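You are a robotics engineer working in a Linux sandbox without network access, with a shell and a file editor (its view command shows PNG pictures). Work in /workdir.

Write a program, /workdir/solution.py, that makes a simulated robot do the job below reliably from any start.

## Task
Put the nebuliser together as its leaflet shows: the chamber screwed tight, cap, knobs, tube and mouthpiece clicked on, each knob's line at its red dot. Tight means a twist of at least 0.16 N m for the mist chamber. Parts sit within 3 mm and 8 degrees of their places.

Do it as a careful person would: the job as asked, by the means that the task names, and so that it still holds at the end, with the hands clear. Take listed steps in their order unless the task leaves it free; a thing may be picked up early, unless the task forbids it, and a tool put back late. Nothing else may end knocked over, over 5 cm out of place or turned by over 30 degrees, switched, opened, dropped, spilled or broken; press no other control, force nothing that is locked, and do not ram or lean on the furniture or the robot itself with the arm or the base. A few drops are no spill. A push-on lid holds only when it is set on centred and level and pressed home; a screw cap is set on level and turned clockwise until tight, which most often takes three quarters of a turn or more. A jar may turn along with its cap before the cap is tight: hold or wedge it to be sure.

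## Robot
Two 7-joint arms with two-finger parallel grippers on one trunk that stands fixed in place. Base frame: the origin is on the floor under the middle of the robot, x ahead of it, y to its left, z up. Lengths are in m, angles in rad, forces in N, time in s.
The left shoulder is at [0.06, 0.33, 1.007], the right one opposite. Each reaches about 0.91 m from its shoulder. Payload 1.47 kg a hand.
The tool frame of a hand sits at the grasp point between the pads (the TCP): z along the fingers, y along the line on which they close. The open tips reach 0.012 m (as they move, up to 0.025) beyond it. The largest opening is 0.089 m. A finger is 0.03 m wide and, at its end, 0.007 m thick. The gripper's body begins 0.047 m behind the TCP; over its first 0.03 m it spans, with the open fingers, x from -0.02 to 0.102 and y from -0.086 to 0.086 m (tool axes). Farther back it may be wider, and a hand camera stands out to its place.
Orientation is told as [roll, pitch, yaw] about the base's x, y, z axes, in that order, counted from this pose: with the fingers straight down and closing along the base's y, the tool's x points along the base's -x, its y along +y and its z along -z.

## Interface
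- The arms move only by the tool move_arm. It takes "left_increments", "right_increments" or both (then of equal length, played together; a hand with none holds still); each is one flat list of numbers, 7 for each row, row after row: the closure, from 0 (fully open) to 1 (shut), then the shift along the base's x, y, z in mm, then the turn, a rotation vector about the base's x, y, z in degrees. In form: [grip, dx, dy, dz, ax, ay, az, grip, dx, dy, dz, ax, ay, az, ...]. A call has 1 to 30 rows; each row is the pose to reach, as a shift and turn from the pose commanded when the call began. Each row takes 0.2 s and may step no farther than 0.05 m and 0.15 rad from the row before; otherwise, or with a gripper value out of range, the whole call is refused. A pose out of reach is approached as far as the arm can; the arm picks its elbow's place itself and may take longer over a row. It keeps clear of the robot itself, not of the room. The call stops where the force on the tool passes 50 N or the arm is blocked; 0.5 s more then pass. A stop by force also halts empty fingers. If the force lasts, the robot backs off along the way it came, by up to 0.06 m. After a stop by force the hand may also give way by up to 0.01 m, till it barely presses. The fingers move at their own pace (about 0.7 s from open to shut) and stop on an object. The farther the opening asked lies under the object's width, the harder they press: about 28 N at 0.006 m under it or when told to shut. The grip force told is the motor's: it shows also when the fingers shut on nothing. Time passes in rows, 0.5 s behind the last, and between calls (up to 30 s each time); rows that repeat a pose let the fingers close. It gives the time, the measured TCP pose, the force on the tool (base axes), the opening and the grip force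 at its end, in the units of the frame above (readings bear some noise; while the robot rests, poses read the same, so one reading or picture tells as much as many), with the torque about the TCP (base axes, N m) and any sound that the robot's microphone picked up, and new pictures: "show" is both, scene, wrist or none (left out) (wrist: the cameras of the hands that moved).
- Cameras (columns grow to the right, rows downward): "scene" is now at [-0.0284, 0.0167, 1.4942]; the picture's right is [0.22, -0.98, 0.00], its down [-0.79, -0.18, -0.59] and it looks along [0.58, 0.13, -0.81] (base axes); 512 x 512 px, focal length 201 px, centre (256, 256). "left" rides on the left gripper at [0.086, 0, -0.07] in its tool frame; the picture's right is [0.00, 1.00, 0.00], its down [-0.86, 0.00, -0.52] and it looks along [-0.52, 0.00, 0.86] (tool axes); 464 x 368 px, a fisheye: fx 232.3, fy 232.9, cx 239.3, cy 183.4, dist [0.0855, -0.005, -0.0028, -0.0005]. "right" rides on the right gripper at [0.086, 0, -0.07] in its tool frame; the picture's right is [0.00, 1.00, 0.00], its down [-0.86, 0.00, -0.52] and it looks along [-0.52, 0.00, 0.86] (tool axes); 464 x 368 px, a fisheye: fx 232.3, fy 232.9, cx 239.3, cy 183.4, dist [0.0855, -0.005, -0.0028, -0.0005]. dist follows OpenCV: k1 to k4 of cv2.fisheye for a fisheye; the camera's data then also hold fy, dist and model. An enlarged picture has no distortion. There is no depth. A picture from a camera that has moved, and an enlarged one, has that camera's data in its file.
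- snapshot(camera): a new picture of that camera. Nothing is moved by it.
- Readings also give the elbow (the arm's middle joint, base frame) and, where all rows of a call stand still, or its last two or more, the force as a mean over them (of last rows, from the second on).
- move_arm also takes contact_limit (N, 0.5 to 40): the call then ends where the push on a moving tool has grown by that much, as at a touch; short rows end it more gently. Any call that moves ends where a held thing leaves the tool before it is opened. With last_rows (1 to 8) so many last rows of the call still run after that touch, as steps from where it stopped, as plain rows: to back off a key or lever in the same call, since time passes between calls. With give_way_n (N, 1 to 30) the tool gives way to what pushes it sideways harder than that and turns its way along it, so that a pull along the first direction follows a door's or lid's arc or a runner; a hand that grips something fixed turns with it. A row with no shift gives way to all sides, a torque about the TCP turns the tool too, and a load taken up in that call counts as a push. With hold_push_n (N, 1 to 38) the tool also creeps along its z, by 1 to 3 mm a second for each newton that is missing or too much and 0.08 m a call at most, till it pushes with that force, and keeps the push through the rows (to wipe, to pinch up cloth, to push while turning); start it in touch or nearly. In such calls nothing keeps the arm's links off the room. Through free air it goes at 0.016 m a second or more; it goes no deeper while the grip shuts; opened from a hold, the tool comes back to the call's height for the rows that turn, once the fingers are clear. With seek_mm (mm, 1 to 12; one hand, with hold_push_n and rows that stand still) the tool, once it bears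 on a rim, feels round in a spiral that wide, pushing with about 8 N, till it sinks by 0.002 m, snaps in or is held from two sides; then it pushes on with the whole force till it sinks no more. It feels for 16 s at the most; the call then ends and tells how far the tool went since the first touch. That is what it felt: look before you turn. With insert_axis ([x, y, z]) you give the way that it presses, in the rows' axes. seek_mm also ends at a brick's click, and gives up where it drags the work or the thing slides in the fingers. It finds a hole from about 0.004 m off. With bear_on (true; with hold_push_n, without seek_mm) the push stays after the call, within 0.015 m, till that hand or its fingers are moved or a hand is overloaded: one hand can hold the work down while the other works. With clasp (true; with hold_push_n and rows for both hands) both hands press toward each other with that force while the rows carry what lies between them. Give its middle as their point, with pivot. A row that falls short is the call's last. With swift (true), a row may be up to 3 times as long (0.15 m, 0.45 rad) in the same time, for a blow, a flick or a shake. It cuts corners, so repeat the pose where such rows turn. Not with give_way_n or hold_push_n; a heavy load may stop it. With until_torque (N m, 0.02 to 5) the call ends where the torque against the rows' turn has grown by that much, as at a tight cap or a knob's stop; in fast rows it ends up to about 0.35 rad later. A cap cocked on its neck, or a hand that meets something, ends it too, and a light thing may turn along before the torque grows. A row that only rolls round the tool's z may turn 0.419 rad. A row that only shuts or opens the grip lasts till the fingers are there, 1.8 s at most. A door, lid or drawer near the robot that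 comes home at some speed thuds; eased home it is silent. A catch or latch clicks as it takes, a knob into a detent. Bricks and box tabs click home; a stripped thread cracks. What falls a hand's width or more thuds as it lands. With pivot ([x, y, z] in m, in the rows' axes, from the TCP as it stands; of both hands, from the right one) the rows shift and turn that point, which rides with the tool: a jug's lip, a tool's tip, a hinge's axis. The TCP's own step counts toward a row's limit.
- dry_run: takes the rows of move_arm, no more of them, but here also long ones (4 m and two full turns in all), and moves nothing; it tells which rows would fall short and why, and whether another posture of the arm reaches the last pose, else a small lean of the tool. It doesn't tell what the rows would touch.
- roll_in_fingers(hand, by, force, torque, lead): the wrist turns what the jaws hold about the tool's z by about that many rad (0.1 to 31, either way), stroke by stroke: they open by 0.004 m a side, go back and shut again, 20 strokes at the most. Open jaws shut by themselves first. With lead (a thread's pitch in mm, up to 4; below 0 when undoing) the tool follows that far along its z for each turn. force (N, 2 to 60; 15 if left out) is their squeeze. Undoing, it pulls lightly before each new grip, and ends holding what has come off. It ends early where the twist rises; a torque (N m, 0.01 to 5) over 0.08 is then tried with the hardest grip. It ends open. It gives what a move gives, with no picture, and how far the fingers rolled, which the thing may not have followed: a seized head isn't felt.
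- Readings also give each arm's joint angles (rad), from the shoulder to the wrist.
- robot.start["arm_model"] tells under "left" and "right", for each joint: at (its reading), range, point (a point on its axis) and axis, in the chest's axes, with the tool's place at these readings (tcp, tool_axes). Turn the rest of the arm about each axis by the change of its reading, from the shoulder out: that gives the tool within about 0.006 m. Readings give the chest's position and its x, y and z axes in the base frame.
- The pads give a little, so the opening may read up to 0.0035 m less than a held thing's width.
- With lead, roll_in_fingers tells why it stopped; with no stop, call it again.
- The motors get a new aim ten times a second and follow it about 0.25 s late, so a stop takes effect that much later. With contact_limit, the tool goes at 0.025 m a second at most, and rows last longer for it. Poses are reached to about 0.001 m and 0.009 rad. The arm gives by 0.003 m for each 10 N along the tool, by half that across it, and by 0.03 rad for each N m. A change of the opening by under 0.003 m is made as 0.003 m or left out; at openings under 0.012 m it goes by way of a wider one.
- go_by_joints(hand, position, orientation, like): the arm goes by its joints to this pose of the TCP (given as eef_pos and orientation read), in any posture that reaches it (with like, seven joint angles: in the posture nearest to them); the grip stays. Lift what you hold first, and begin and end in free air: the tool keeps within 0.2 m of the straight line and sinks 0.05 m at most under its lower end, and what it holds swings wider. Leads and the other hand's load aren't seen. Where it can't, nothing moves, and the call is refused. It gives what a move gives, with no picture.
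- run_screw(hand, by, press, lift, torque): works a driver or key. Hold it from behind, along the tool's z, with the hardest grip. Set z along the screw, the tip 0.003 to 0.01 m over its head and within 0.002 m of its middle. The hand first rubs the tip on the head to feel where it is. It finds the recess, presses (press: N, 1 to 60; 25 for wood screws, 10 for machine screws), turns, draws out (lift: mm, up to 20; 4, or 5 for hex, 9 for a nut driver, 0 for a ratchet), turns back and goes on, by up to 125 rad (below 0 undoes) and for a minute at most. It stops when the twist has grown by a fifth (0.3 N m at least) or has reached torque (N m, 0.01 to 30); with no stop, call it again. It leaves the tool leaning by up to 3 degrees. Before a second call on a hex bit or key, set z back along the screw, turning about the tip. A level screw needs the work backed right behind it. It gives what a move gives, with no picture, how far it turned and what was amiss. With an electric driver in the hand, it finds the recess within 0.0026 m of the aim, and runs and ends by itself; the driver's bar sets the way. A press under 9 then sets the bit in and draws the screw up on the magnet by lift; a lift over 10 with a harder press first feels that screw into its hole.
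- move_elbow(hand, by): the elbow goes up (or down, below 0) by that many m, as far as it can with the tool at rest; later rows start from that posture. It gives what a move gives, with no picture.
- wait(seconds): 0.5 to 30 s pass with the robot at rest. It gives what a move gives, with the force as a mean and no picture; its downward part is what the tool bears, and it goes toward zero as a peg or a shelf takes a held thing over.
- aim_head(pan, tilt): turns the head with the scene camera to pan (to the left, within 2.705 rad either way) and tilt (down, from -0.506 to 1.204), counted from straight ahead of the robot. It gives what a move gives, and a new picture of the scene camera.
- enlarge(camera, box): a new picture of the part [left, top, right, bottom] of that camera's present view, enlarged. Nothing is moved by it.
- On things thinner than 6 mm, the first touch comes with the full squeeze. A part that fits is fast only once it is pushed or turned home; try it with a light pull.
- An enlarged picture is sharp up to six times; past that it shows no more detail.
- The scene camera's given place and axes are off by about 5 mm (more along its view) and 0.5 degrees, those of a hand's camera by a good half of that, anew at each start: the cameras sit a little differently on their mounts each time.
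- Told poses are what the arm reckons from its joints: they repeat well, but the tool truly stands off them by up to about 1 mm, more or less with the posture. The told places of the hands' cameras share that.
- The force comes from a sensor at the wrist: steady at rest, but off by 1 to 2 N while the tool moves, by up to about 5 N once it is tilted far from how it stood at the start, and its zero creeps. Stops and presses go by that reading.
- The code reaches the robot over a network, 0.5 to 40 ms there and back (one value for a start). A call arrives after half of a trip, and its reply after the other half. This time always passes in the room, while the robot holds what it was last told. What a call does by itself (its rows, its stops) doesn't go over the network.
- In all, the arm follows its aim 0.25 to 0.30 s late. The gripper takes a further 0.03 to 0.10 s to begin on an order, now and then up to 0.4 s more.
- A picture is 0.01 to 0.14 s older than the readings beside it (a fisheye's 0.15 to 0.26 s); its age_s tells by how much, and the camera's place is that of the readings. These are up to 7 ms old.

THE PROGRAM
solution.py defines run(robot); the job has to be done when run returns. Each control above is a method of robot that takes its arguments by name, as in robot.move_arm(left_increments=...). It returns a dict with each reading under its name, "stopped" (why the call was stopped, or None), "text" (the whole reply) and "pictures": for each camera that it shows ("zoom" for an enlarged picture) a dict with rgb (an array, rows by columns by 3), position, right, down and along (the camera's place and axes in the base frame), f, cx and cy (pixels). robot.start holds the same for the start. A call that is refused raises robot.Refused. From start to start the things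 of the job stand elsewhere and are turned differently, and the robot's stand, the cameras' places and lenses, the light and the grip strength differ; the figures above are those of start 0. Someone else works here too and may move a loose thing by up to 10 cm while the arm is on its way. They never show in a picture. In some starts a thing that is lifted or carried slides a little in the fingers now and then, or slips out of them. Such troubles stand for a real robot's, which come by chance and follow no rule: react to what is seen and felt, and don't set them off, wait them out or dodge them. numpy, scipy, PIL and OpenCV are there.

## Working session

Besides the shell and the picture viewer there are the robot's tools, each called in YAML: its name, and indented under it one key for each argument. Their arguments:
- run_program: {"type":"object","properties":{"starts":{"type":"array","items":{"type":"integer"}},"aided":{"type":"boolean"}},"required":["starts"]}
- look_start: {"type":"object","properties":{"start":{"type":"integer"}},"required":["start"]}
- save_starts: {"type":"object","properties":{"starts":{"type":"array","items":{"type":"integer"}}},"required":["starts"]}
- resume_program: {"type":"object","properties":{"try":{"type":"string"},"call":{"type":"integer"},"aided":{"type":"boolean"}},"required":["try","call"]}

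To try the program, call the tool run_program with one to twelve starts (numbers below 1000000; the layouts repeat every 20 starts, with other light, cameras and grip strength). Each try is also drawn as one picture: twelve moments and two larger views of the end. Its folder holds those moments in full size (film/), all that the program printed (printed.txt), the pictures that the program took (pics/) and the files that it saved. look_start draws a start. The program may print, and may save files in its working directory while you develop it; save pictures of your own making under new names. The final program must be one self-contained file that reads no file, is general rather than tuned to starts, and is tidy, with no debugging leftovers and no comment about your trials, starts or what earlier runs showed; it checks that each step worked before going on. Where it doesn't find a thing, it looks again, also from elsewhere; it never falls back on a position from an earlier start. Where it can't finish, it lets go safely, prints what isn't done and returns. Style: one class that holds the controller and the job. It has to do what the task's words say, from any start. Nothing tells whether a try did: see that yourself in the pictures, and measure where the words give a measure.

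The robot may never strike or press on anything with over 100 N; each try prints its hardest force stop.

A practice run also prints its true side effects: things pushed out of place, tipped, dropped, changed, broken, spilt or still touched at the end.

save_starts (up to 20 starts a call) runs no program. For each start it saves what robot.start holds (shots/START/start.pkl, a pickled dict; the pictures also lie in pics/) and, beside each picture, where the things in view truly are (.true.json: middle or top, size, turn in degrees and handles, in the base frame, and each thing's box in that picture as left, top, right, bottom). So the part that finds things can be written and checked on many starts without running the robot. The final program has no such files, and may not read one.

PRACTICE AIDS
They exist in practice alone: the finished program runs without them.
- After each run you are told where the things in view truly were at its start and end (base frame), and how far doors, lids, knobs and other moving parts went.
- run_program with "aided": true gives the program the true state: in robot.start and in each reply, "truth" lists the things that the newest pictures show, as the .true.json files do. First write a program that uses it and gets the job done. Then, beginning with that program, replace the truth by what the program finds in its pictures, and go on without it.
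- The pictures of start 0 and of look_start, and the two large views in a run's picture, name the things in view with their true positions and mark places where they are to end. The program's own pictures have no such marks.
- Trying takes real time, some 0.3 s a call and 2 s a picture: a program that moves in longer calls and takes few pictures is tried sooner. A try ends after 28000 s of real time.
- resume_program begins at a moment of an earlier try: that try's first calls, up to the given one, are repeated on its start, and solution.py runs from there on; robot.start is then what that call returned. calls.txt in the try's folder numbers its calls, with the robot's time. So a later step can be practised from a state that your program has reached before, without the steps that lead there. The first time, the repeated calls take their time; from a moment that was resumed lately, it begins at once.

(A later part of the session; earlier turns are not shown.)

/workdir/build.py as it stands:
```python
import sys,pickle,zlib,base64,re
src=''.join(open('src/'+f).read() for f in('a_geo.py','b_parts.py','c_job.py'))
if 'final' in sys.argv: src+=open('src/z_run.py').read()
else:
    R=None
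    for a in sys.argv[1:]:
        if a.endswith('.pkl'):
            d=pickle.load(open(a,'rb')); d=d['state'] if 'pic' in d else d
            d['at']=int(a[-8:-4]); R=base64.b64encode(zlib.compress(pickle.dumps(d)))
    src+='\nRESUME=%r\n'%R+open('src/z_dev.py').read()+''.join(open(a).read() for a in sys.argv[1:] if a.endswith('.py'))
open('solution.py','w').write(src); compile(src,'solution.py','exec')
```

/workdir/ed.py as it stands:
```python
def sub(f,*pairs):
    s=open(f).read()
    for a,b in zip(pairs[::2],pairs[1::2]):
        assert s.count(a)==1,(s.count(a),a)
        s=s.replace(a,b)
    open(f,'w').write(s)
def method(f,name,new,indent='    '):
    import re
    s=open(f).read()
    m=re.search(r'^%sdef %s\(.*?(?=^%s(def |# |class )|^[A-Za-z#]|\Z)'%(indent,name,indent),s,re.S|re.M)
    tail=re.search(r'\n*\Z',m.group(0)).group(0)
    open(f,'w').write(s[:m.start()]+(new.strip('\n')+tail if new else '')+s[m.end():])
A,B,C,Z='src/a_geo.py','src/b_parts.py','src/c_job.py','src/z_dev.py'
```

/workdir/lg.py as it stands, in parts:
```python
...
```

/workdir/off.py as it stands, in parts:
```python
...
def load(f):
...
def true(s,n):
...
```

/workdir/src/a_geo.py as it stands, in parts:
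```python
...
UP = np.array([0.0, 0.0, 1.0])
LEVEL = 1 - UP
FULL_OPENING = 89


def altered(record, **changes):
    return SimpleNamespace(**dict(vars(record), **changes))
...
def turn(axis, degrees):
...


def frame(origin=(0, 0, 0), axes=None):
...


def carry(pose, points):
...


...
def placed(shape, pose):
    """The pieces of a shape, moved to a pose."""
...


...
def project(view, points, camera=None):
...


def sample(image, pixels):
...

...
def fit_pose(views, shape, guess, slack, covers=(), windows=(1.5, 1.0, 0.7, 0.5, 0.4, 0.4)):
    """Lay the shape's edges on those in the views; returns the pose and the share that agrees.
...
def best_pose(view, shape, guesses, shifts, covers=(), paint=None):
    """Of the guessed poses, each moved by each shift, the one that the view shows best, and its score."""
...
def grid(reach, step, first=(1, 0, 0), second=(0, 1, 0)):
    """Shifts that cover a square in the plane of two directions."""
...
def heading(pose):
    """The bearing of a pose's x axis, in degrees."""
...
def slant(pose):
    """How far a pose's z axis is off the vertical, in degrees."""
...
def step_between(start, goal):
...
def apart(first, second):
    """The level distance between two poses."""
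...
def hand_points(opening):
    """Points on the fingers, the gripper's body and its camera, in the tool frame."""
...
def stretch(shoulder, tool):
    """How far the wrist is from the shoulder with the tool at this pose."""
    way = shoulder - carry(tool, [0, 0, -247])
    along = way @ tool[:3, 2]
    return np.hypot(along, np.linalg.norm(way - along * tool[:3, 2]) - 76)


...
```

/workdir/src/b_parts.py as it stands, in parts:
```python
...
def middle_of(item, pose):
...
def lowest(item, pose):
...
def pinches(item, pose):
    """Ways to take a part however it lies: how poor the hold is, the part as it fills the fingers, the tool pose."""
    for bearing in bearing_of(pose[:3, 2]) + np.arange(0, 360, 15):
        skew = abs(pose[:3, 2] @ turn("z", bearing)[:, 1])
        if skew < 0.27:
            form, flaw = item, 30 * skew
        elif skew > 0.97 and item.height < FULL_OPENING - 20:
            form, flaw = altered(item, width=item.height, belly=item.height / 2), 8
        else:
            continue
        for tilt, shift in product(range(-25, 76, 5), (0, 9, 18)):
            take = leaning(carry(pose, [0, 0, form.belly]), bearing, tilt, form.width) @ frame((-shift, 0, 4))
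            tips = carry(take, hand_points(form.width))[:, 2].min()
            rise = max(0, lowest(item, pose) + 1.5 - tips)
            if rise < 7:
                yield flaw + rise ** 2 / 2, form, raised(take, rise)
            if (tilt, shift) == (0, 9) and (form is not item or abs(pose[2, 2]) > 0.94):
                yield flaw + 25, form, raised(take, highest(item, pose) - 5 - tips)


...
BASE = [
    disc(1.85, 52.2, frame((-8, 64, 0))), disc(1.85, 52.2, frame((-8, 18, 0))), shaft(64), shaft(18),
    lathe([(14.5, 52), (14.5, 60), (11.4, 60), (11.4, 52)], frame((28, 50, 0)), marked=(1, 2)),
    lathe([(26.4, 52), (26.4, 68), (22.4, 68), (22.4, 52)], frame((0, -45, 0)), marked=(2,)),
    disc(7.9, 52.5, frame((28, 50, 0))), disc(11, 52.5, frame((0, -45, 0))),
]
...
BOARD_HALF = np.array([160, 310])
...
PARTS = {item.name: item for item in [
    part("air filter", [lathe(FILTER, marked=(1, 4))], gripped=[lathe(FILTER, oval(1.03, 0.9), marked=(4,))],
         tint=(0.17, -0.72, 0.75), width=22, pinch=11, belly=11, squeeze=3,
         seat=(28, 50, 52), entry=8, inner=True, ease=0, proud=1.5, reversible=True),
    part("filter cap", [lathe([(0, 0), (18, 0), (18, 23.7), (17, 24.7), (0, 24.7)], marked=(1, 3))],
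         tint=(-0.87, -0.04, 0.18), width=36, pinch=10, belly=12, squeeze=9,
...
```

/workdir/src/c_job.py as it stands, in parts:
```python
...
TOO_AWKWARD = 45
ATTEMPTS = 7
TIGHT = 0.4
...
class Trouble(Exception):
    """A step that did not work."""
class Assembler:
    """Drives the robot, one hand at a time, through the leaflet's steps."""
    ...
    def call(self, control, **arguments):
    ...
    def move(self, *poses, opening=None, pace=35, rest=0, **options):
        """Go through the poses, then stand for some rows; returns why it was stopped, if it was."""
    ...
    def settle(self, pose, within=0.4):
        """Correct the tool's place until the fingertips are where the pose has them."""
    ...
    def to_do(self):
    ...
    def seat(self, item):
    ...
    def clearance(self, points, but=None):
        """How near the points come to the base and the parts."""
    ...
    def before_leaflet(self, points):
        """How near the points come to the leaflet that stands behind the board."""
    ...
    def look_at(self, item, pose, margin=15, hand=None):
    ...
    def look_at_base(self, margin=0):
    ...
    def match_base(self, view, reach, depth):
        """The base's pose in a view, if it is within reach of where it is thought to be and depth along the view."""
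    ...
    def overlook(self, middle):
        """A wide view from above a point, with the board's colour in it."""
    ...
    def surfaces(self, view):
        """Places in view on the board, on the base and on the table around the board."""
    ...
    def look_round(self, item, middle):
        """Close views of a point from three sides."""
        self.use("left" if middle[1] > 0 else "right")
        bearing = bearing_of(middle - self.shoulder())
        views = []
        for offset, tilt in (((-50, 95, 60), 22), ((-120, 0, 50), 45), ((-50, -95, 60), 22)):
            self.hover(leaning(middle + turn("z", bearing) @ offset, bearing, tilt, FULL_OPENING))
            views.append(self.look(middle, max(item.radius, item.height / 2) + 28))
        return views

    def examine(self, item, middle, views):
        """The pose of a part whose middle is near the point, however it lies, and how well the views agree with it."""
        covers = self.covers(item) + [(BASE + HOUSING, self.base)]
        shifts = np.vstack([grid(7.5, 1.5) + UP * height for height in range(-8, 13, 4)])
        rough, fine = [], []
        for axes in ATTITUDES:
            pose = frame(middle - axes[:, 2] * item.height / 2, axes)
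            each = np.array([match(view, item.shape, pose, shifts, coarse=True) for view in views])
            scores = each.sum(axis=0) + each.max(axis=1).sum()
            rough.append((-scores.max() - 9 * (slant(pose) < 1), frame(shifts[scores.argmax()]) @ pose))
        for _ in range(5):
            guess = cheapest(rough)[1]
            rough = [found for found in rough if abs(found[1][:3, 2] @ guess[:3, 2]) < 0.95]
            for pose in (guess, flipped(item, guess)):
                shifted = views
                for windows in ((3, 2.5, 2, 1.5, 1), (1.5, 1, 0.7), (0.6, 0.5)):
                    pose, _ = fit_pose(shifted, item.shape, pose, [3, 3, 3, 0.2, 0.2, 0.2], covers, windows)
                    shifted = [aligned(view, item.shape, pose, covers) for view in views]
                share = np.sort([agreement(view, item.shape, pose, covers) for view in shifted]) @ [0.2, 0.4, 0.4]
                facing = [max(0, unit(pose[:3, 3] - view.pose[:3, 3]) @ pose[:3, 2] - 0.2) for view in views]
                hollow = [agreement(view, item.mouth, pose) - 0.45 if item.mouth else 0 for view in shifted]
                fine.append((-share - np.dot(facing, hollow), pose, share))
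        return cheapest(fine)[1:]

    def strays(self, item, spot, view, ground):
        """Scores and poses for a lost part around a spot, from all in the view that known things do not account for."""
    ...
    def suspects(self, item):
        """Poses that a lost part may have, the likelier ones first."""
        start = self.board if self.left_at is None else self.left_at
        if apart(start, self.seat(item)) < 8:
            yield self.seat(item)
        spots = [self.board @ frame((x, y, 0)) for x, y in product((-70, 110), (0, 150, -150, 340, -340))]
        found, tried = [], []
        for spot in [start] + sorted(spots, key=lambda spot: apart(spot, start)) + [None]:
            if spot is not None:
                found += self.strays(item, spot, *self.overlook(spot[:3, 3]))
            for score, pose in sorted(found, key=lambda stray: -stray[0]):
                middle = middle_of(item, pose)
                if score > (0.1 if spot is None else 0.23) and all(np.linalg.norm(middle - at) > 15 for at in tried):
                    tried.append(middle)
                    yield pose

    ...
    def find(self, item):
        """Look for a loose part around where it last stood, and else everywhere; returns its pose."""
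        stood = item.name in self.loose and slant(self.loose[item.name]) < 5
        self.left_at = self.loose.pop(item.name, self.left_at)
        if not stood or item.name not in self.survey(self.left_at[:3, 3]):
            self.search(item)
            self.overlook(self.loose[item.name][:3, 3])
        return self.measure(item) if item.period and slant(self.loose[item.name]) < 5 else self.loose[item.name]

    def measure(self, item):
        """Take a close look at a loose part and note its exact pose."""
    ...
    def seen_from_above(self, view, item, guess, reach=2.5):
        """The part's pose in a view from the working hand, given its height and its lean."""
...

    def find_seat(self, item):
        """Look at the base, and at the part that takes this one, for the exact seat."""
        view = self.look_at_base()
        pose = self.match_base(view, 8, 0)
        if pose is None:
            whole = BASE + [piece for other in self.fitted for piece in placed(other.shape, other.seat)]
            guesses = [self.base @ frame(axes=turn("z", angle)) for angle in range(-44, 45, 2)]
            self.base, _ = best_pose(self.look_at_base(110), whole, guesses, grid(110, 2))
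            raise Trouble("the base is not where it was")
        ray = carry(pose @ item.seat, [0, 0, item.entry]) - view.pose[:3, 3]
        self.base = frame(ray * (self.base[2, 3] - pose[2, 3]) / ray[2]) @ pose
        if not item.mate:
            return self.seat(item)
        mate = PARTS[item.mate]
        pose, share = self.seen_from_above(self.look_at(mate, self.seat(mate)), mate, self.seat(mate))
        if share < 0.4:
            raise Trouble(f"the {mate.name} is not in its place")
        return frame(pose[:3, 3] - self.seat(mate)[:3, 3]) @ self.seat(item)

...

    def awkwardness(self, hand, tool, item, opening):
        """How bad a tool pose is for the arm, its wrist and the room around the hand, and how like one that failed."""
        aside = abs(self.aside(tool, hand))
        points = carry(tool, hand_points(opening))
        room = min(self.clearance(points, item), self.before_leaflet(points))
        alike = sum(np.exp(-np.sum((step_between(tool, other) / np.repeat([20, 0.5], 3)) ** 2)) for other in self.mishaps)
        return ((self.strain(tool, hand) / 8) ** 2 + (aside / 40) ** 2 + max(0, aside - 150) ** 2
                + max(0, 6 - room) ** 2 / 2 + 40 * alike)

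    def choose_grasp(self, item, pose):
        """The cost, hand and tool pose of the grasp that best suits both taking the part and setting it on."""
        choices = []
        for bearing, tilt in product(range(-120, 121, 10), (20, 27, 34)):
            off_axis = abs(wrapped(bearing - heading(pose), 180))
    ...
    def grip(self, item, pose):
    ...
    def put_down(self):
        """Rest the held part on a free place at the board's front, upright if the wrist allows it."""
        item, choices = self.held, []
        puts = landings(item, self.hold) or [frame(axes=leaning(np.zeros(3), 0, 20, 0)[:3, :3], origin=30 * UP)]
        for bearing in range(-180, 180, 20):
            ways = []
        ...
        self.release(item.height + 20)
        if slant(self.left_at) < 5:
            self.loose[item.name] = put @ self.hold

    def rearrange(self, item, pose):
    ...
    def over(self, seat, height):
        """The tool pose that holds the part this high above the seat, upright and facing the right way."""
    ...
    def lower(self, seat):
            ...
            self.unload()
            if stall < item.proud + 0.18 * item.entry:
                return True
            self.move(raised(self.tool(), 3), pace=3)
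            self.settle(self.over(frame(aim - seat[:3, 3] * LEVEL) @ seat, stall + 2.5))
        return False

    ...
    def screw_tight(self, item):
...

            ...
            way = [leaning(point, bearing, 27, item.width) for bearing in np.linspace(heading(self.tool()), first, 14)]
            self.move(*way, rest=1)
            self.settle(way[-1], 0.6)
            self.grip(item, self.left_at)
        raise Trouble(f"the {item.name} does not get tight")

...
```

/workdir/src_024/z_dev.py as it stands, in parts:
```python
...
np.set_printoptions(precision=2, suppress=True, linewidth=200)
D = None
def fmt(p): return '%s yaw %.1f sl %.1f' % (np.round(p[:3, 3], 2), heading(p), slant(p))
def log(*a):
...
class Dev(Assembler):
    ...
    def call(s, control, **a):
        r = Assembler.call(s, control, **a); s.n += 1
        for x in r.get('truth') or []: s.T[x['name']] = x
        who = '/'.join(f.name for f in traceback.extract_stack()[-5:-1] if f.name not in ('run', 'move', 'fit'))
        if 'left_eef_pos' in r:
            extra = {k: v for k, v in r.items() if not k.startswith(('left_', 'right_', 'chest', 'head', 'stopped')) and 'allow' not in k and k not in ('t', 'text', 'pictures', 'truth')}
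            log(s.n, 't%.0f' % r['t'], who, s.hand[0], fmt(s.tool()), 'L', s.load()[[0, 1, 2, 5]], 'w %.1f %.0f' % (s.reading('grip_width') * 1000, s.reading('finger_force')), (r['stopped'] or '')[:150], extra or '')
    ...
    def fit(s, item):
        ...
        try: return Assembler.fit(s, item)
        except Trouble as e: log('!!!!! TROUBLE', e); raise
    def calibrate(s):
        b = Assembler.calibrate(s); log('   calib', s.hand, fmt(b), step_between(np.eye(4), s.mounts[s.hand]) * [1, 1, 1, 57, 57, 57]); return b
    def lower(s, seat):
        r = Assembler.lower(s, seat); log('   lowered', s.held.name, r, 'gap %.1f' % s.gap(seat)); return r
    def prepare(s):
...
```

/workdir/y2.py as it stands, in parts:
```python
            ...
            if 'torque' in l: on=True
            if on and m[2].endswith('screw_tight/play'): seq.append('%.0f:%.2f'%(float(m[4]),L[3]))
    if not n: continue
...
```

```bash
cd /workdir && grep -h "blocked" runs/02*/log.txt | cut -c1-330 | head; grep -n "^6[5-9] " runs/025_start22/calls.txt | cut -c1-200; python3 - <<'E'
from off import *
st=pickle.load(open('shots/0/start.pkl','rb')); M=st['arm_model']['right']
print({k:(v if k!='joints' else 0) for k,v in M.items()} if isinstance(M,dict) else M)
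J=M['joints'] if isinstance(M,dict) and 'joints' in M else None
print(J)
E
```

```text
68 t210 pick/take/play r [ 717.06 -109.16  802.52] yaw 24.8 sl 104.1 L [ 0.1  -0.1  -1.2   0.04] w 41.7 0 stopped in row 1 (right hand): the arm was blocked (forearm on something outside); the commanded pose is now the measured one {'the right forearm leant on something, up to 40 N': '', 'hardest press of base, trunk or arm so f
65:65 208.4 s move_arm
66:66 208.4 s enlarge
67:67 209.4 s move_arm
68:68 210.5 s move_arm
69:69 211.5 s move_arm
{'at': [1.34931, -0.64996, -0.7929, 2.19266, -0.45047, 1.45019, -2.41466], 'range': [[-3.05433, 3.05433], [-2.02458, 2.05949], [-3.05433, 3.05433], [-0.05236, 3.15905], [-3.05433, 3.05433], [-1.65806, 3.10669], [-3.05433, 3.05433]], 'point': [[0.06, -0.33, 0.0], [0.06, -0.33, 0.0], [0.021, -0.503, 0.2333], [0.064, -0.4826, 0.2556], [0.3467, -0.2763, 0.2843], [0.3467, -0.2763, 0.2843], [0.4037, -0.2258, 0.1874]], 'axis': [[0.0, 0.0, 1.0], [-0.9756, 0.2198, 0.0], [-0.133, -0.5904, 0.7961], [-0.56, 0.7075, 0.4311], [0.7421, 0.6597, -0.1186], [-0.6645, 0.7473, -0.0014], [0.0022, 0.0002, -1.0]], 'slides': [False, False, False, False, False, False, False], 'tcp': [0.404, -0.2257, 0.0376], 'tool_axes': [[-1.0, 0.0001, -0.0022], [0.0001, 1.0, 0.0002], [0.0022, 0.0002, -1.0]]}
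None
```

```bash
cd /workdir && python3 lg.py 025_start22 304 316 | cut -c1-200; grep -h "leant" runs/0*/log.txt | cut -c1-60 | head; grep -l "leant" runs/0*/log.txt; grep -h -o "'[a-z ,]*': " runs/02*/log.txt | sort | uniq -c; python3 - <<'E'
from off import *
fs=[f for f in sorted(glob.glob('runs/025_start22/v*.pkl')) if 463<int(f[-8:-4])<492]
for f in fs:
    s=load(f)
    if s.view.pose[1,3]>300 and s.view.pose[0,3]<730:
        cv2.imwrite('m.png',s.pic['rgb'][:,:,::-1]); v=s.view; item=PARTS['mist chamber']; c=np.array([581,379,770])
        ground=np.median(sample(v.rgb,project(v,s.surfaces(v)[0][::20])),axis=0)
        F=sorted([(-sc,np.linalg.norm(middle_of(item,p)-c),lowest(item,p)) for sc,p in s.strays(item,s.board@frame((-70,340,0)),v,ground)])
        print(f,ground,' '.join('%.2f@%.0f/%.0f'%(-a,b,z) for a,b,z in F[:8]))
E
```

```text
304 t748 make_ready/rearrange/park/unwind l [625.7 380.1 974.2] yaw -0.0 sl 165.1 L [-0.1 0.5 1. -0.03] w 88.8 0 {'hardest press of base, trunk or arm so far': '38 N', 's
 pick 304 timer knob right w 24 [614.41 -24.43 767.63] yaw -51.5 sl 179.8 bearing 14 tilt 75 effort 77
305 t756 approach/travel/play r [596.36 -29.26 805.82] yaw 13.2 sl 105.3 L [-0.2 -0.3 -0.9 0.03] w 44.4 0 {'hardest press of base, trunk or arm so far': '38 N', 'stops so
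 fit 306 measure timer knob 0.96 [614.12 -25.73 767.63] yaw 116.6 sl 179.8 T [0.614, -0.025], 0.751, 25.0, 180)
307 t757 pick/take/play r [596.46 -30.36 797.52] yaw 13.5 sl 104.8 L [ 0. -0.4 -0.8 0.06] w 44.4 0 {'hardest press of base, trunk or arm so far': '38 N', 'stops so far': 
308 t759 pick/take/play r [595.76 -30.56 773.62] yaw 13.6 sl 104.9 L [ 0. -0.3 -0.9 0.04] w 44.4 0 {'hardest press of base, trunk or arm so far': '38 N', 'stops so far': 
309 t760 take/grip/play r [595.76 -30.56 773.52] yaw 13.6 sl 104.9 L [ 0.1 -0.1 0. 0.02] w 23.7 28 {'hardest press of base, trunk or arm so far': '38 N', 'stops so far': 
 fit 310 above timer knob 0.99 [614.36 -26.08 767.63] yaw 116.5 sl 179.9 T [0.614, -0.026], 0.751, 25.0, 180)
311 t762 rearrange/lift/play r [595.46 -29.86 798.72] yaw 13.6 sl 104.9 L [ 0. -0.2 -0.3 0.03] w 23.7 27 {'hardest press of base, trunk or arm so far': '38 N', 'stops so  | [-0.1 0.4 0.5] tilt 180 yaw
312 t777 put_down/travel/play r [569.66 21.24 848.52] yaw 83.4 sl 171.5 L [-0.1 0.1 1.2 -0.07] w 14.7 0 STOP held thing | [ 12.1 11. -68.5] tilt 0 yaw 52.0
313 t778 travel/grips/play r [569.66 21.24 848.62] yaw 83.3 sl 171.5 L [-0.2 0.1 1.2 -0.06] w 14.7 0 {'hardest press of base, trunk or arm so far': '38 N', 'stops so far' | [ 12.1 11. -68.6] tilt 0 ya
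314 t779 travel/grips/play r [569.66 21.24 848.62] yaw 83.3 sl 171.5 L [-0.2 0.2 1.2 -0.06] w 14.7 0 {'hardest press of base, trunk or arm so far': '38 N', 'stops so far' | [ 12.1 11. -68.6] tilt 0 ya
315 t780 travel/grips/play r [569.76 21.24 848.62] yaw 83.3 sl 171.5 L [-0.2 0.1 1.2 -0.06] w 14.7 0 {'hardest press of base, trunk or arm so far': '38 N', 'stops so far' | [ 12. 11. -68.6] tilt 0 yaw
!!!!! TROUBLE the timer knob slipped out of the fingers
316 t781 attempt/recover/play r [569.76 21.24 848.62] yaw 83.3 sl 171.5 L [-0.2 0.1 1.3 -0.07] w 24.9 0 {'hardest press of base, trunk or arm so far': '38 N', 'stops so f
66 t102 set_on r [704.3  75.3 853.2] yaw 141.7 sl 89.8 L [ 2
69 t103 set_on/settle r [701.8  73.9 844.9] yaw 159.4 sl 89.
70 t104 set_on/settle r [703.3  73.9 848.1] yaw 174.3 sl 88.
71 t105 set_on/settle r [704.1  73.1 852.6] yaw 177.8 sl 88.
72 t106 set_on/settle r [705.2  72.2 856.3] yaw -179.6 sl 87
141 t263 set_on r [651.7  73.1 837.5] yaw 52.1 sl 92.3 L [-2
144 t265 set_on/settle r [652.   72.1 839.1] yaw 60.7 sl 92.
145 t266 set_on/settle r [653.4  70.5 839.8] yaw 68.1 sl 91.
146 t267 set_on/settle r [655.2  68.  841.9] yaw 86.6 sl 91.
147 t268 set_on/settle r [657.1  65.1 843.7] yaw 99.9 sl 91.
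runs/012_start10/log.txt
runs/012_start3/log.txt
runs/012_start4/log.txt
runs/012_start6/log.txt
runs/012_start9/log.txt
runs/025_start22/log.txt
     52 'air filter': 
     80 'cup holder ring': 
     80 'filter cap': 
     81 'green baffle': 
    400 'hardest press of base, trunk or arm so far': 
     58 'heard': 
     10 'left hand out of reach, approached as far as the arm can': 
     65 'medicine cup': 
     83 'mist chamber': 
     94 'mist knob': 
    121 'mouthpiece': 
     92 'ribbed tube': 
     54 'right hand out of reach, approached as far as the arm can': 
    400 'stops so far': 
    110 'timer knob': 
runs/025_start22/v0486.pkl [65.83 67.55 70.67] 0.10@2/740 0.03@72/740 0.02@93/751 0.00@66/740 -0.00@21/740 -0.05@222/751 -0.07@66/740 -0.09@21/740
```

View /workdir/m.png

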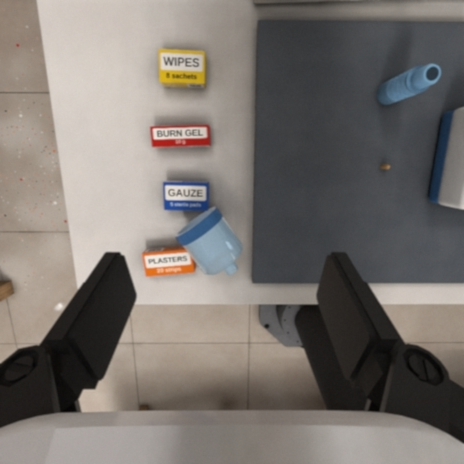

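```bash
cd /workdir && cat > e17.py <<'E'
from ed import *
sub(C,'ATTEMPTS = 7','ATTEMPTS = 10',
'if score > (0.1 if spot is None else 0.23) and all','if (score > 0.23 or spot is None) and all',
'''        for offset, tilt in (((-50, 95, 60), 22), ((-120, 0, 50), 45), ((-50, -95, 60), 22)):''',
'''        for offset, tilt in (((25, 0, 55), 8), ((-50, 95, 60), 22), ((-120, 0, 50), 45), ((-50, -95, 60), 22)):''',
'from three sides','from four sides',
'for view in shifted]) @ [0.2, 0.4, 0.4]','for view in shifted]) @ [0.1, 0.3, 0.3, 0.3]',
'''        if slant(self.left_at) < 5:
            self.loose[item.name] = put @ self.hold
''','',
'item.proud + 0.18 * item.entry','item.proud + min(0.18 * item.entry, 5)',
'''            self.settle(self.over(frame(aim - seat[:3, 3] * LEVEL) @ seat, stall + 2.5))
''','''            above = self.over(frame(aim - seat[:3, 3] * LEVEL) @ seat, stall + 2.5)
            self.move(above, rest=1)
            self.settle(above)
''')
method(C,'awkwardness','''
    def awkwardness(self, hand, tool, item, opening):
        """How bad a tool pose is for the arm, its wrist and the room around the hand, and how like one that failed."""
        points, wrist = carry(tool, hand_points(opening)), carry(tool, [WRIST])
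        ahead, _, above = carry(np.linalg.inv(self.board), wrist[0])
        if min(np.hypot(min(0, ahead + BOARD_HALF[0] + 45), max(0, above)), self.clearance(wrist, item)) < WRIST_RADIUS:
            return np.inf
        strain, aside = abs(self.strain(tool, hand)), abs(self.aside(tool, hand))
        room = min(self.clearance(points, item), self.before_leaflet(points))
        unlike = [np.linalg.norm(step_between(tool, other) / np.repeat([20, 0.5], 3)) for other in self.mishaps]
        return ((strain / 8) ** 2 + max(0, strain - 35) ** 2 / 4 + (aside / 40) ** 2 + max(0, aside - 150) ** 2
                + max(0, 6 - room) ** 2 / 2 + 40 * np.exp(-np.square(unlike)).sum())
''')
sub(A,'FULL_OPENING = 89\n','FULL_OPENING = 89\nWRIST = np.array([-76, 0, -247])\nWRIST_RADIUS = 50\n',
'carry(tool, [0, 0, -247])','carry(tool, WRIST * UP)','tool[:3, 2]) - 76)','tool[:3, 2]) + WRIST[0])')
sub(B,'''            if (tilt, shift) == (0, 9) and (form''','''            if (tilt, shift) in ((0, 9), (5, 0), (10, 0)) and (form''','yield flaw + 25, form','yield flaw + 25 + tilt, form')
method(C,'find_seat','''
    def find_base(self):
        """Look where exactly the base stands now."""
        view = self.look_at_base()
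        pose = self.match_base(view, 8, 0)
        if pose is None:
            whole = BASE + [piece for other in self.fitted for piece in placed(other.shape, other.seat)]
            guesses = [self.base @ frame(axes=turn("z", angle)) for angle in range(-44, 45, 2)]
            self.base, _ = best_pose(self.look_at_base(110), whole, guesses, grid(110, 2))
            raise Trouble("the base is not where it was")
        item = self.to_do()[0]
        ray = carry(pose @ item.seat, [0, 0, item.entry]) - view.pose[:3, 3]
        self.base = frame(ray * (self.base[2, 3] - pose[2, 3]) / ray[2]) @ pose

    def find_seat(self, item):
        """Look at the base, and at the part that takes this one, for the exact seat."""
        self.find_base()
        if not item.mate:
            return self.seat(item)
        mate = PARTS[item.mate]
        pose, share = self.seen_from_above(self.look_at(mate, self.seat(mate)), mate, self.seat(mate))
        if share < 0.4:
            raise Trouble(f"the {mate.name} is not in its place")
        return frame(pose[:3, 3] - self.seat(mate)[:3, 3]) @ self.seat(item)
''')
sub(C,'''            self.move(*way, rest=1)
            self.settle(way[-1], 0.6)
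            self.grip(item, self.left_at)
''','''            self.move(*way, rest=3)
            pose, share = self.seen_from_above(self.look_at(item, self.left_at), item, self.left_at)
            pose = pose if share > 0.35 else self.left_at
            shift = (pose[:3, 3] - centre) * LEVEL
            centre, self.base = centre + shift, frame(shift) @ self.base
            self.settle(frame(shift) @ way[-1], 0.6)
            self.grip(item, pose)
''')
sub(Z,'''        r = Assembler.call(s, control, **a); s.n += 1
''','''        r = Assembler.call(s, control, **a); s.n += 1
        if s.n > LIMIT: raise RuntimeError('dev limit')
''','D = None\n','D = None; LIMIT = 1150\n',"and 'allow' not in k and","and 'allow' not in k and 'so far' not in k and",
'''        except Trouble as e: log('!!!!! TROUBLE', e); raise
''','''        except Trouble as e:
            log('!!!!! TROUBLE', e); SAID.append(str(e))
            if SAID.count(str(e)) > (0 if 'be seen' in str(e) else 4): raise RuntimeError('dev stop: ' + str(e))
            raise
''','def fmt(p)','SAID = []\ndef fmt(p)')
E
python3 e17.py; python3 lg.py 021_start31 0 2000 | grep -n "lowered mist chamber\|screw_tight/play l\|screw_tight/grip\|===== ribbed" | sed 's/screw_tight\///; s/\/play l//' | cut -c1-150 | head -40
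```

```text
327:304 t489 play l [702.6 -0.6 869.4] yaw -69.9 sl 159.5 L [ 1. -3. 5.1 0.02] w 60.5 27 | [-0.7 -0.3 0.6] tilt 0 yaw -47.0
329:306 t492 play l [703.2 -0.2 869.9] yaw -69.9 sl 159.6 L [-0.1 0. 0.3 0. ] w 72.3 0
330:307 t495 play l [700.8 -0.4 863.1] yaw 9.8 sl 153.0 L [ 0.2 -0.2 0.4 0.01] w 72.3 0
333:310 t499 grip [700.9 0.2 863.6] yaw 9.7 sl 153.0 L [-0.2 0.1 0.4 0. ] w 59.2 23
335:312 t504 play l [701.7 1.4 863. ] yaw -69.9 sl 152.9 L [-0.7 0.1 6.1 0.04] w 59.2 23 | [-0.1 -0.6 0.1] tilt 0 yaw 233.0
337:314 t506 play l [702.4 2.5 863.4] yaw -70.5 sl 153.1 L [ 0. -0.2 -0.1 0. ] w 71.7 0
338:315 t510 play l [700.7 -0.3 863.8] yaw 10.1 sl 152.9 L [-0.1 -0.3 0.1 0.03] w 71.7 0
340:317 t512 grip [700.8 0.1 864. ] yaw 10.0 sl 152.9 L [-0.3 0.3 0.3 -0.01] w 60.5 27
342:319 t517 play l [701.6 1.7 863.6] yaw -69.7 sl 152.9 L [-1. 0.3 3.1 0. ] w 60.5 27 | [ 0.7 -1.3 -0.5] tilt 0 yaw 153.0
344:321 t520 play l [702. 2.6 863.6] yaw -70.0 sl 152.6 L [ 0. -0.1 -0.3 -0.03] w 72.3 0
345:322 t523 play l [700.8 0. 864.6] yaw 9.8 sl 153.2 L [ 0.2 -0.1 -0.1 0.01] w 72.3 0
346:323 t525 grip [700.8 0.1 864.8] yaw 9.8 sl 153.2 L [-0.6 0.6 0.2 -0.02] w 59.5 24
348:325 t530 play l [701.8 1.8 864. ] yaw -69.9 sl 153.1 L [-0.3 -0.7 3.2 0. ] w 59.5 24 | [-0.2 -1.4 -0.7] tilt 0 yaw 73.0
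350:327 t532 play l [702.8 2.9 865.1] yaw -70.3 sl 153.4 L [-0.3 0. -0.2 -0.03] w 72.0 0
351:328 t536 play l [700.6 -0.4 864. ] yaw 10.1 sl 152.8 L [-0.1 0.1 -0.2 -0.02] w 72.0 0
354:331 t539 grip [700.5 0.1 864. ] yaw 10.1 sl 152.8 L [ 0.1 -1.4 0.2 -0.02] w 60.2 26
356:333 t544 play l [701.6 1.8 863.5] yaw -70.0 sl 152.7 L [ 0.7 -3.7 2.4 -0.01] w 60.2 26 | [-1.2 -0.4 -1.2] tilt 0 yaw -7.0
358:335 t546 play l [702.6 2.9 863.3] yaw -70.0 sl 152.7 L [-0.3 -0.3 0. -0.02] w 72.0 0
359:336 t550 play l [700.9 -0.6 863.5] yaw 9.9 sl 153.2 L [-0.2 -0.1 -0.3 -0.01] w 72.0 0
361:338 t552 grip [700.7 -0.2 864. ] yaw 9.8 sl 153.2 L [ 0. -0.1 0.2 0.02] w 60.2 26
363:340 t557 play l [701.4 1.7 863.6] yaw -70.2 sl 153.0 L [ 0.6 -3.5 2.3 -0.04] w 60.2 25 | [-0.4 0.7 -1.8] tilt 0 yaw -87.0
365:342 t559 play l [702.6 2.8 863.5] yaw -70.2 sl 153.1 L [-0.2 0. 0.1 -0.04] w 72.3 0
366:343 t563 play l [700.3 -0.3 864.2] yaw 9.7 sl 152.9 L [-0.3 0.1 0.1 -0.01] w 72.3 0
370:347 t567 grip [701.3 0.1 863.8] yaw 9.7 sl 152.9 L [-0.1 -0.6 0.2 -0.01] w 60.2 25
372:349 t572 play l [701.7 0.9 863.2] yaw -70.3 sl 153.0 L [ 3.2 -3.7 2.3 0. ] w 60.2 24 | [ 0.8 0.4 -1.2] tilt 0 yaw 193.0
374:351 t574 play l [701.6 2.5 862.3] yaw -70.4 sl 152.9 L [-0.1 0. -0.1 -0.03] w 72.0 0
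375:352 t578 play l [701.6 -0.1 864.7] yaw 9.8 sl 153.2 L [ 0.2 0.1 -0.3 -0.01] w 72.0 0
380:357 t583 grip [700.4 0.3 864.5] yaw 9.8 sl 153.2 L [ 0. -0.7 0.1 -0.01] w 60.5 26
382:359 t588 play l [701.5 1.7 863.6] yaw -70.0 sl 153.2 L [ 0.1 -2.7 3.2 0.01] w 60.5 26 | [ 0.8 -1.2 -1.6] tilt 0 yaw 113.0
384:361 t591 play l [702.5 2.5 864.3] yaw -70.2 sl 153.0 L [ 0.1 -0.1 -0.2 -0.03] w 72.3 0
385:362 t594 play l [700.6 -0.1 863.7] yaw 9.9 sl 153.3 L [ 0.1 0.1 -0.1 -0.01] w 72.3 0
387:364 t597 grip [702.1 0.6 863.8] yaw 9.9 sl 153.3 L [-0.1 0.4 0.5 0.01] w 59.5 23
389:366 t602 play l [701.8 0.4 863.2] yaw -69.9 sl 153.3 L [ 2.7 -1.8 2.3 0.01] w 59.5 23 | [-0.2 -1.4 -2. ] tilt 0 yaw 33.0
391:368 t604 play l [702.9 1.4 863.4] yaw -70.2 sl 153.1 L [-0.2 -0.1 -0.2 -0.01] w 71.7 0
392:369 t607 play l [700.6 -0.2 863.6] yaw 10.3 sl 153.1 L [ 0. -0.2 0. 0.01] w 71.7 0
395:372 t611 grip [701.4 0.6 863.8] yaw 10.2 sl 153.1 L [-0.2 -0.2 0.2 0.01] w 60.5 27
397:374 t613 play l [701.4 0.6 863.6] yaw -9.0 sl 153.1 L [ 0.8 0.7 1. -0.24] w 60.5 27 STOP torque grew | [-0.4 -1.1 -1.8] tilt 0 yaw 13.0
398:375 t614 play l [701.4 0.7 863.6] yaw -10.2 sl 153.1 L [ 0.2 -0.7 0.3 0.25] w 60.5 27 | [-0.4 -1.2 -1.8] tilt 0 yaw 12.0
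399:376 t616 play l [701.4 0.7 863.6] yaw -12.3 sl 153.1 L [ 0.3 -0.8 0.2 0.26] w 60.5 27 | [-0.4 -1.1 -1.8] tilt 0 yaw 10.0
400:377 t617 play l [701.4 0.7 863.6] yaw -14.3 sl 153.1 L [-0.6 -1.2 0.1 0.26] w 60.5 27 | [-0.4 -1.1 -1.8] tilt 0 yaw 8.0
```

```bash
cd /workdir && cat > e18.py <<'E'
from ed import *
method(C,'find_base','''
    def find_base(self):
        """Look widely for the base, with the parts on it, after it may have been moved."""
        view = self.look_at_base(110)
        whole = BASE + [piece for item in self.fitted for piece in placed(item.shape, item.seat)]
        covers = [(PARTS[name].shape, pose) for name, pose in self.loose.items()]
        guesses = [self.base @ frame(axes=turn("z", angle)) for angle in range(-44, 45, 2)]
        pose, _ = best_pose(view, whole, guesses, grid(110, 2), covers)
        pose, share = fit_pose([view], whole, pose, [2, 2, 0, 0, 0, 0.03], covers)
        if share > 0.35:
            self.base = pose
''')
sub(C,'''        self.find_base()
        if not item.mate:''','''        view = self.look_at_base()
        pose = self.match_base(view, 8, 0)
        if pose is None:
            self.find_base()
            raise Trouble("the base is not where it was")
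        ray = carry(pose @ item.seat, [0, 0, item.entry]) - view.pose[:3, 3]
        self.base = frame(ray * (self.base[2, 3] - pose[2, 3]) / ray[2]) @ pose
        if not item.mate:''','''            self.overlook(self.loose[item.name][:3, 3])
''','''            self.overlook(self.loose[item.name][:3, 3])
            if apart(self.loose[item.name], self.seat(item)) < 15:
                self.find_base()
''')
E
python3 e18.py; cat > t8.py <<'E'
from off import *
import off
_f=fit_pose
def fp(*a,**k):
    r=_f(*a,**k); print('share %.2f'%r[1],end=' '); return r
off.fit_pose=fp
for r in ('025_start21','025_start24'):
  for f in sorted(glob.glob('runs/%s/v*.pkl'%r)):
    if 'survey/overlook' in pickle.load(open(f,'rb'))['who'] and (r=='025_start21' or int(f[-8:-4])>690):
        s=load(f); t=time.time(); b=s.base; s.base=frame((5,-4,0))@b@frame(axes=turn('z',3)); s.find_base()
        print(f,len(s.fitted),(s.base-b)[:3,3],'%.1f'%(heading(s.base)-heading(b)),(s.base-true(s,'nebuliser base'))[:2,3],'%.0fs'%(time.time()-t))
E
python3 t8.py
```

```text
Traceback (most recent call last):
  File "/workdir/t8.py", line 10, in <module>
    s=load(f); t=time.time(); b=s.base; s.base=frame((5,-4,0))@b@frame(axes=turn('z',3)); s.find_base()
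                                                                                          ~~~~~~~~~~~^^
  File "<string>", line 1108, in find_base
  File "<string>", line 829, in look_at_base
  File "<string>", line 815, in look
AttributeError: 'Assembler' object has no attribute 'lenses'
```

```bash
cd /workdir && sed -i 's/s=load(f); t=time.time(); b=s.base;/s=load(f); s.look=lambda *a: s.view; t=time.time(); b=s.base;/' t8.py && python3 t8.py
```

```text
Still running in the background as job /tmp/bash_jobs.1000/b44624892d25 (pid 6463).
```

```bash
sleep 60; cat /tmp/bash_jobs.1000/b44624892d25/std*; ps aux | grep t8 | head -3
```

```text
share 0.97 runs/025_start21/v0017.pkl 0 [0.54 0.24 0.  ] -0.0 [0.38 1.05] 32s
share 1.00 runs/025_start21/v0031.pkl 0 [ 0.04 -0.45  0.  ] -0.3 [-0.11  0.36] 32s
share 1.00 runs/025_start21/v0033.pkl 0 [ 0.48 -0.24  0.  ] -0.2 [0.33 0.56] 32s
share 0.94 runs/025_start21/v0089.pkl 1 [17.12 -4.11  0.  ] -22.9 [17.38 -3.5 ] 34s
share 0.84 runs/025_start21/v0223.pkl 1 [-0.63  0.1   0.  ] 0.4 [-0.36  0.72] 39s
share 0.94 runs/025_start21/v0261.pkl 2 [-0.37 -0.3   0.  ] -0.2 [-0.03  0.61] 39s
share 0.98 runs/025_start21/v0301.pkl 3 [ 0.31 -0.41  0.  ] -0.2 [0.14 0.42] 39s
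share 0.88 runs/025_start21/v0369.pkl 4 [0.31 0.24 0.  ] 0.3 [0.35 0.9 ] 38s
share 0.88 runs/025_start21/v0424.pkl 5 [ 0.71 -0.46  0.  ] 0.3 [0.71 0.61] 38s
share 0.86 runs/025_start21/v0501.pkl 5 [ 0.41 -0.4   0.  ] 0.1 [0.41 0.67] 33s
share 0.88 runs/025_start21/v0530.pkl 6 [ 0.49 -0.16  0.  ] 0.8 [0.69 0.68] 39s
share 0.89 runs/025_start21/v0553.pkl 7 [ 0.31 -0.53  0.  ] -0.3 [0.83 0.33] 42s
share 0.88 runs/025_start21/v0694.pkl 8 [-0.75 -1.36  0.  ] -0.9 [0.49 0.56] 46s
share 0.90 runs/025_start21/v0737.pkl 9 [-0.31 -0.01  0.  ] -0.4 [0.03 1.23] 47s
share 0.89 runs/025_start24/v0708.pkl 6 [-0.34 -0.74  0.  ] -0.2 [-0.2   0.05] 45s
share 0.89 runs/025_start24/v0733.pkl 7 [-0.23 -1.39  0.  ] 0.2 [-0.44 -0.57] 47s
agent     6493  0.0  0.0   4320  2664 ?        S    09:22   0:00 grep t8
```

```bash
cd /workdir && python3 build.py
```

```text
(no output)
```

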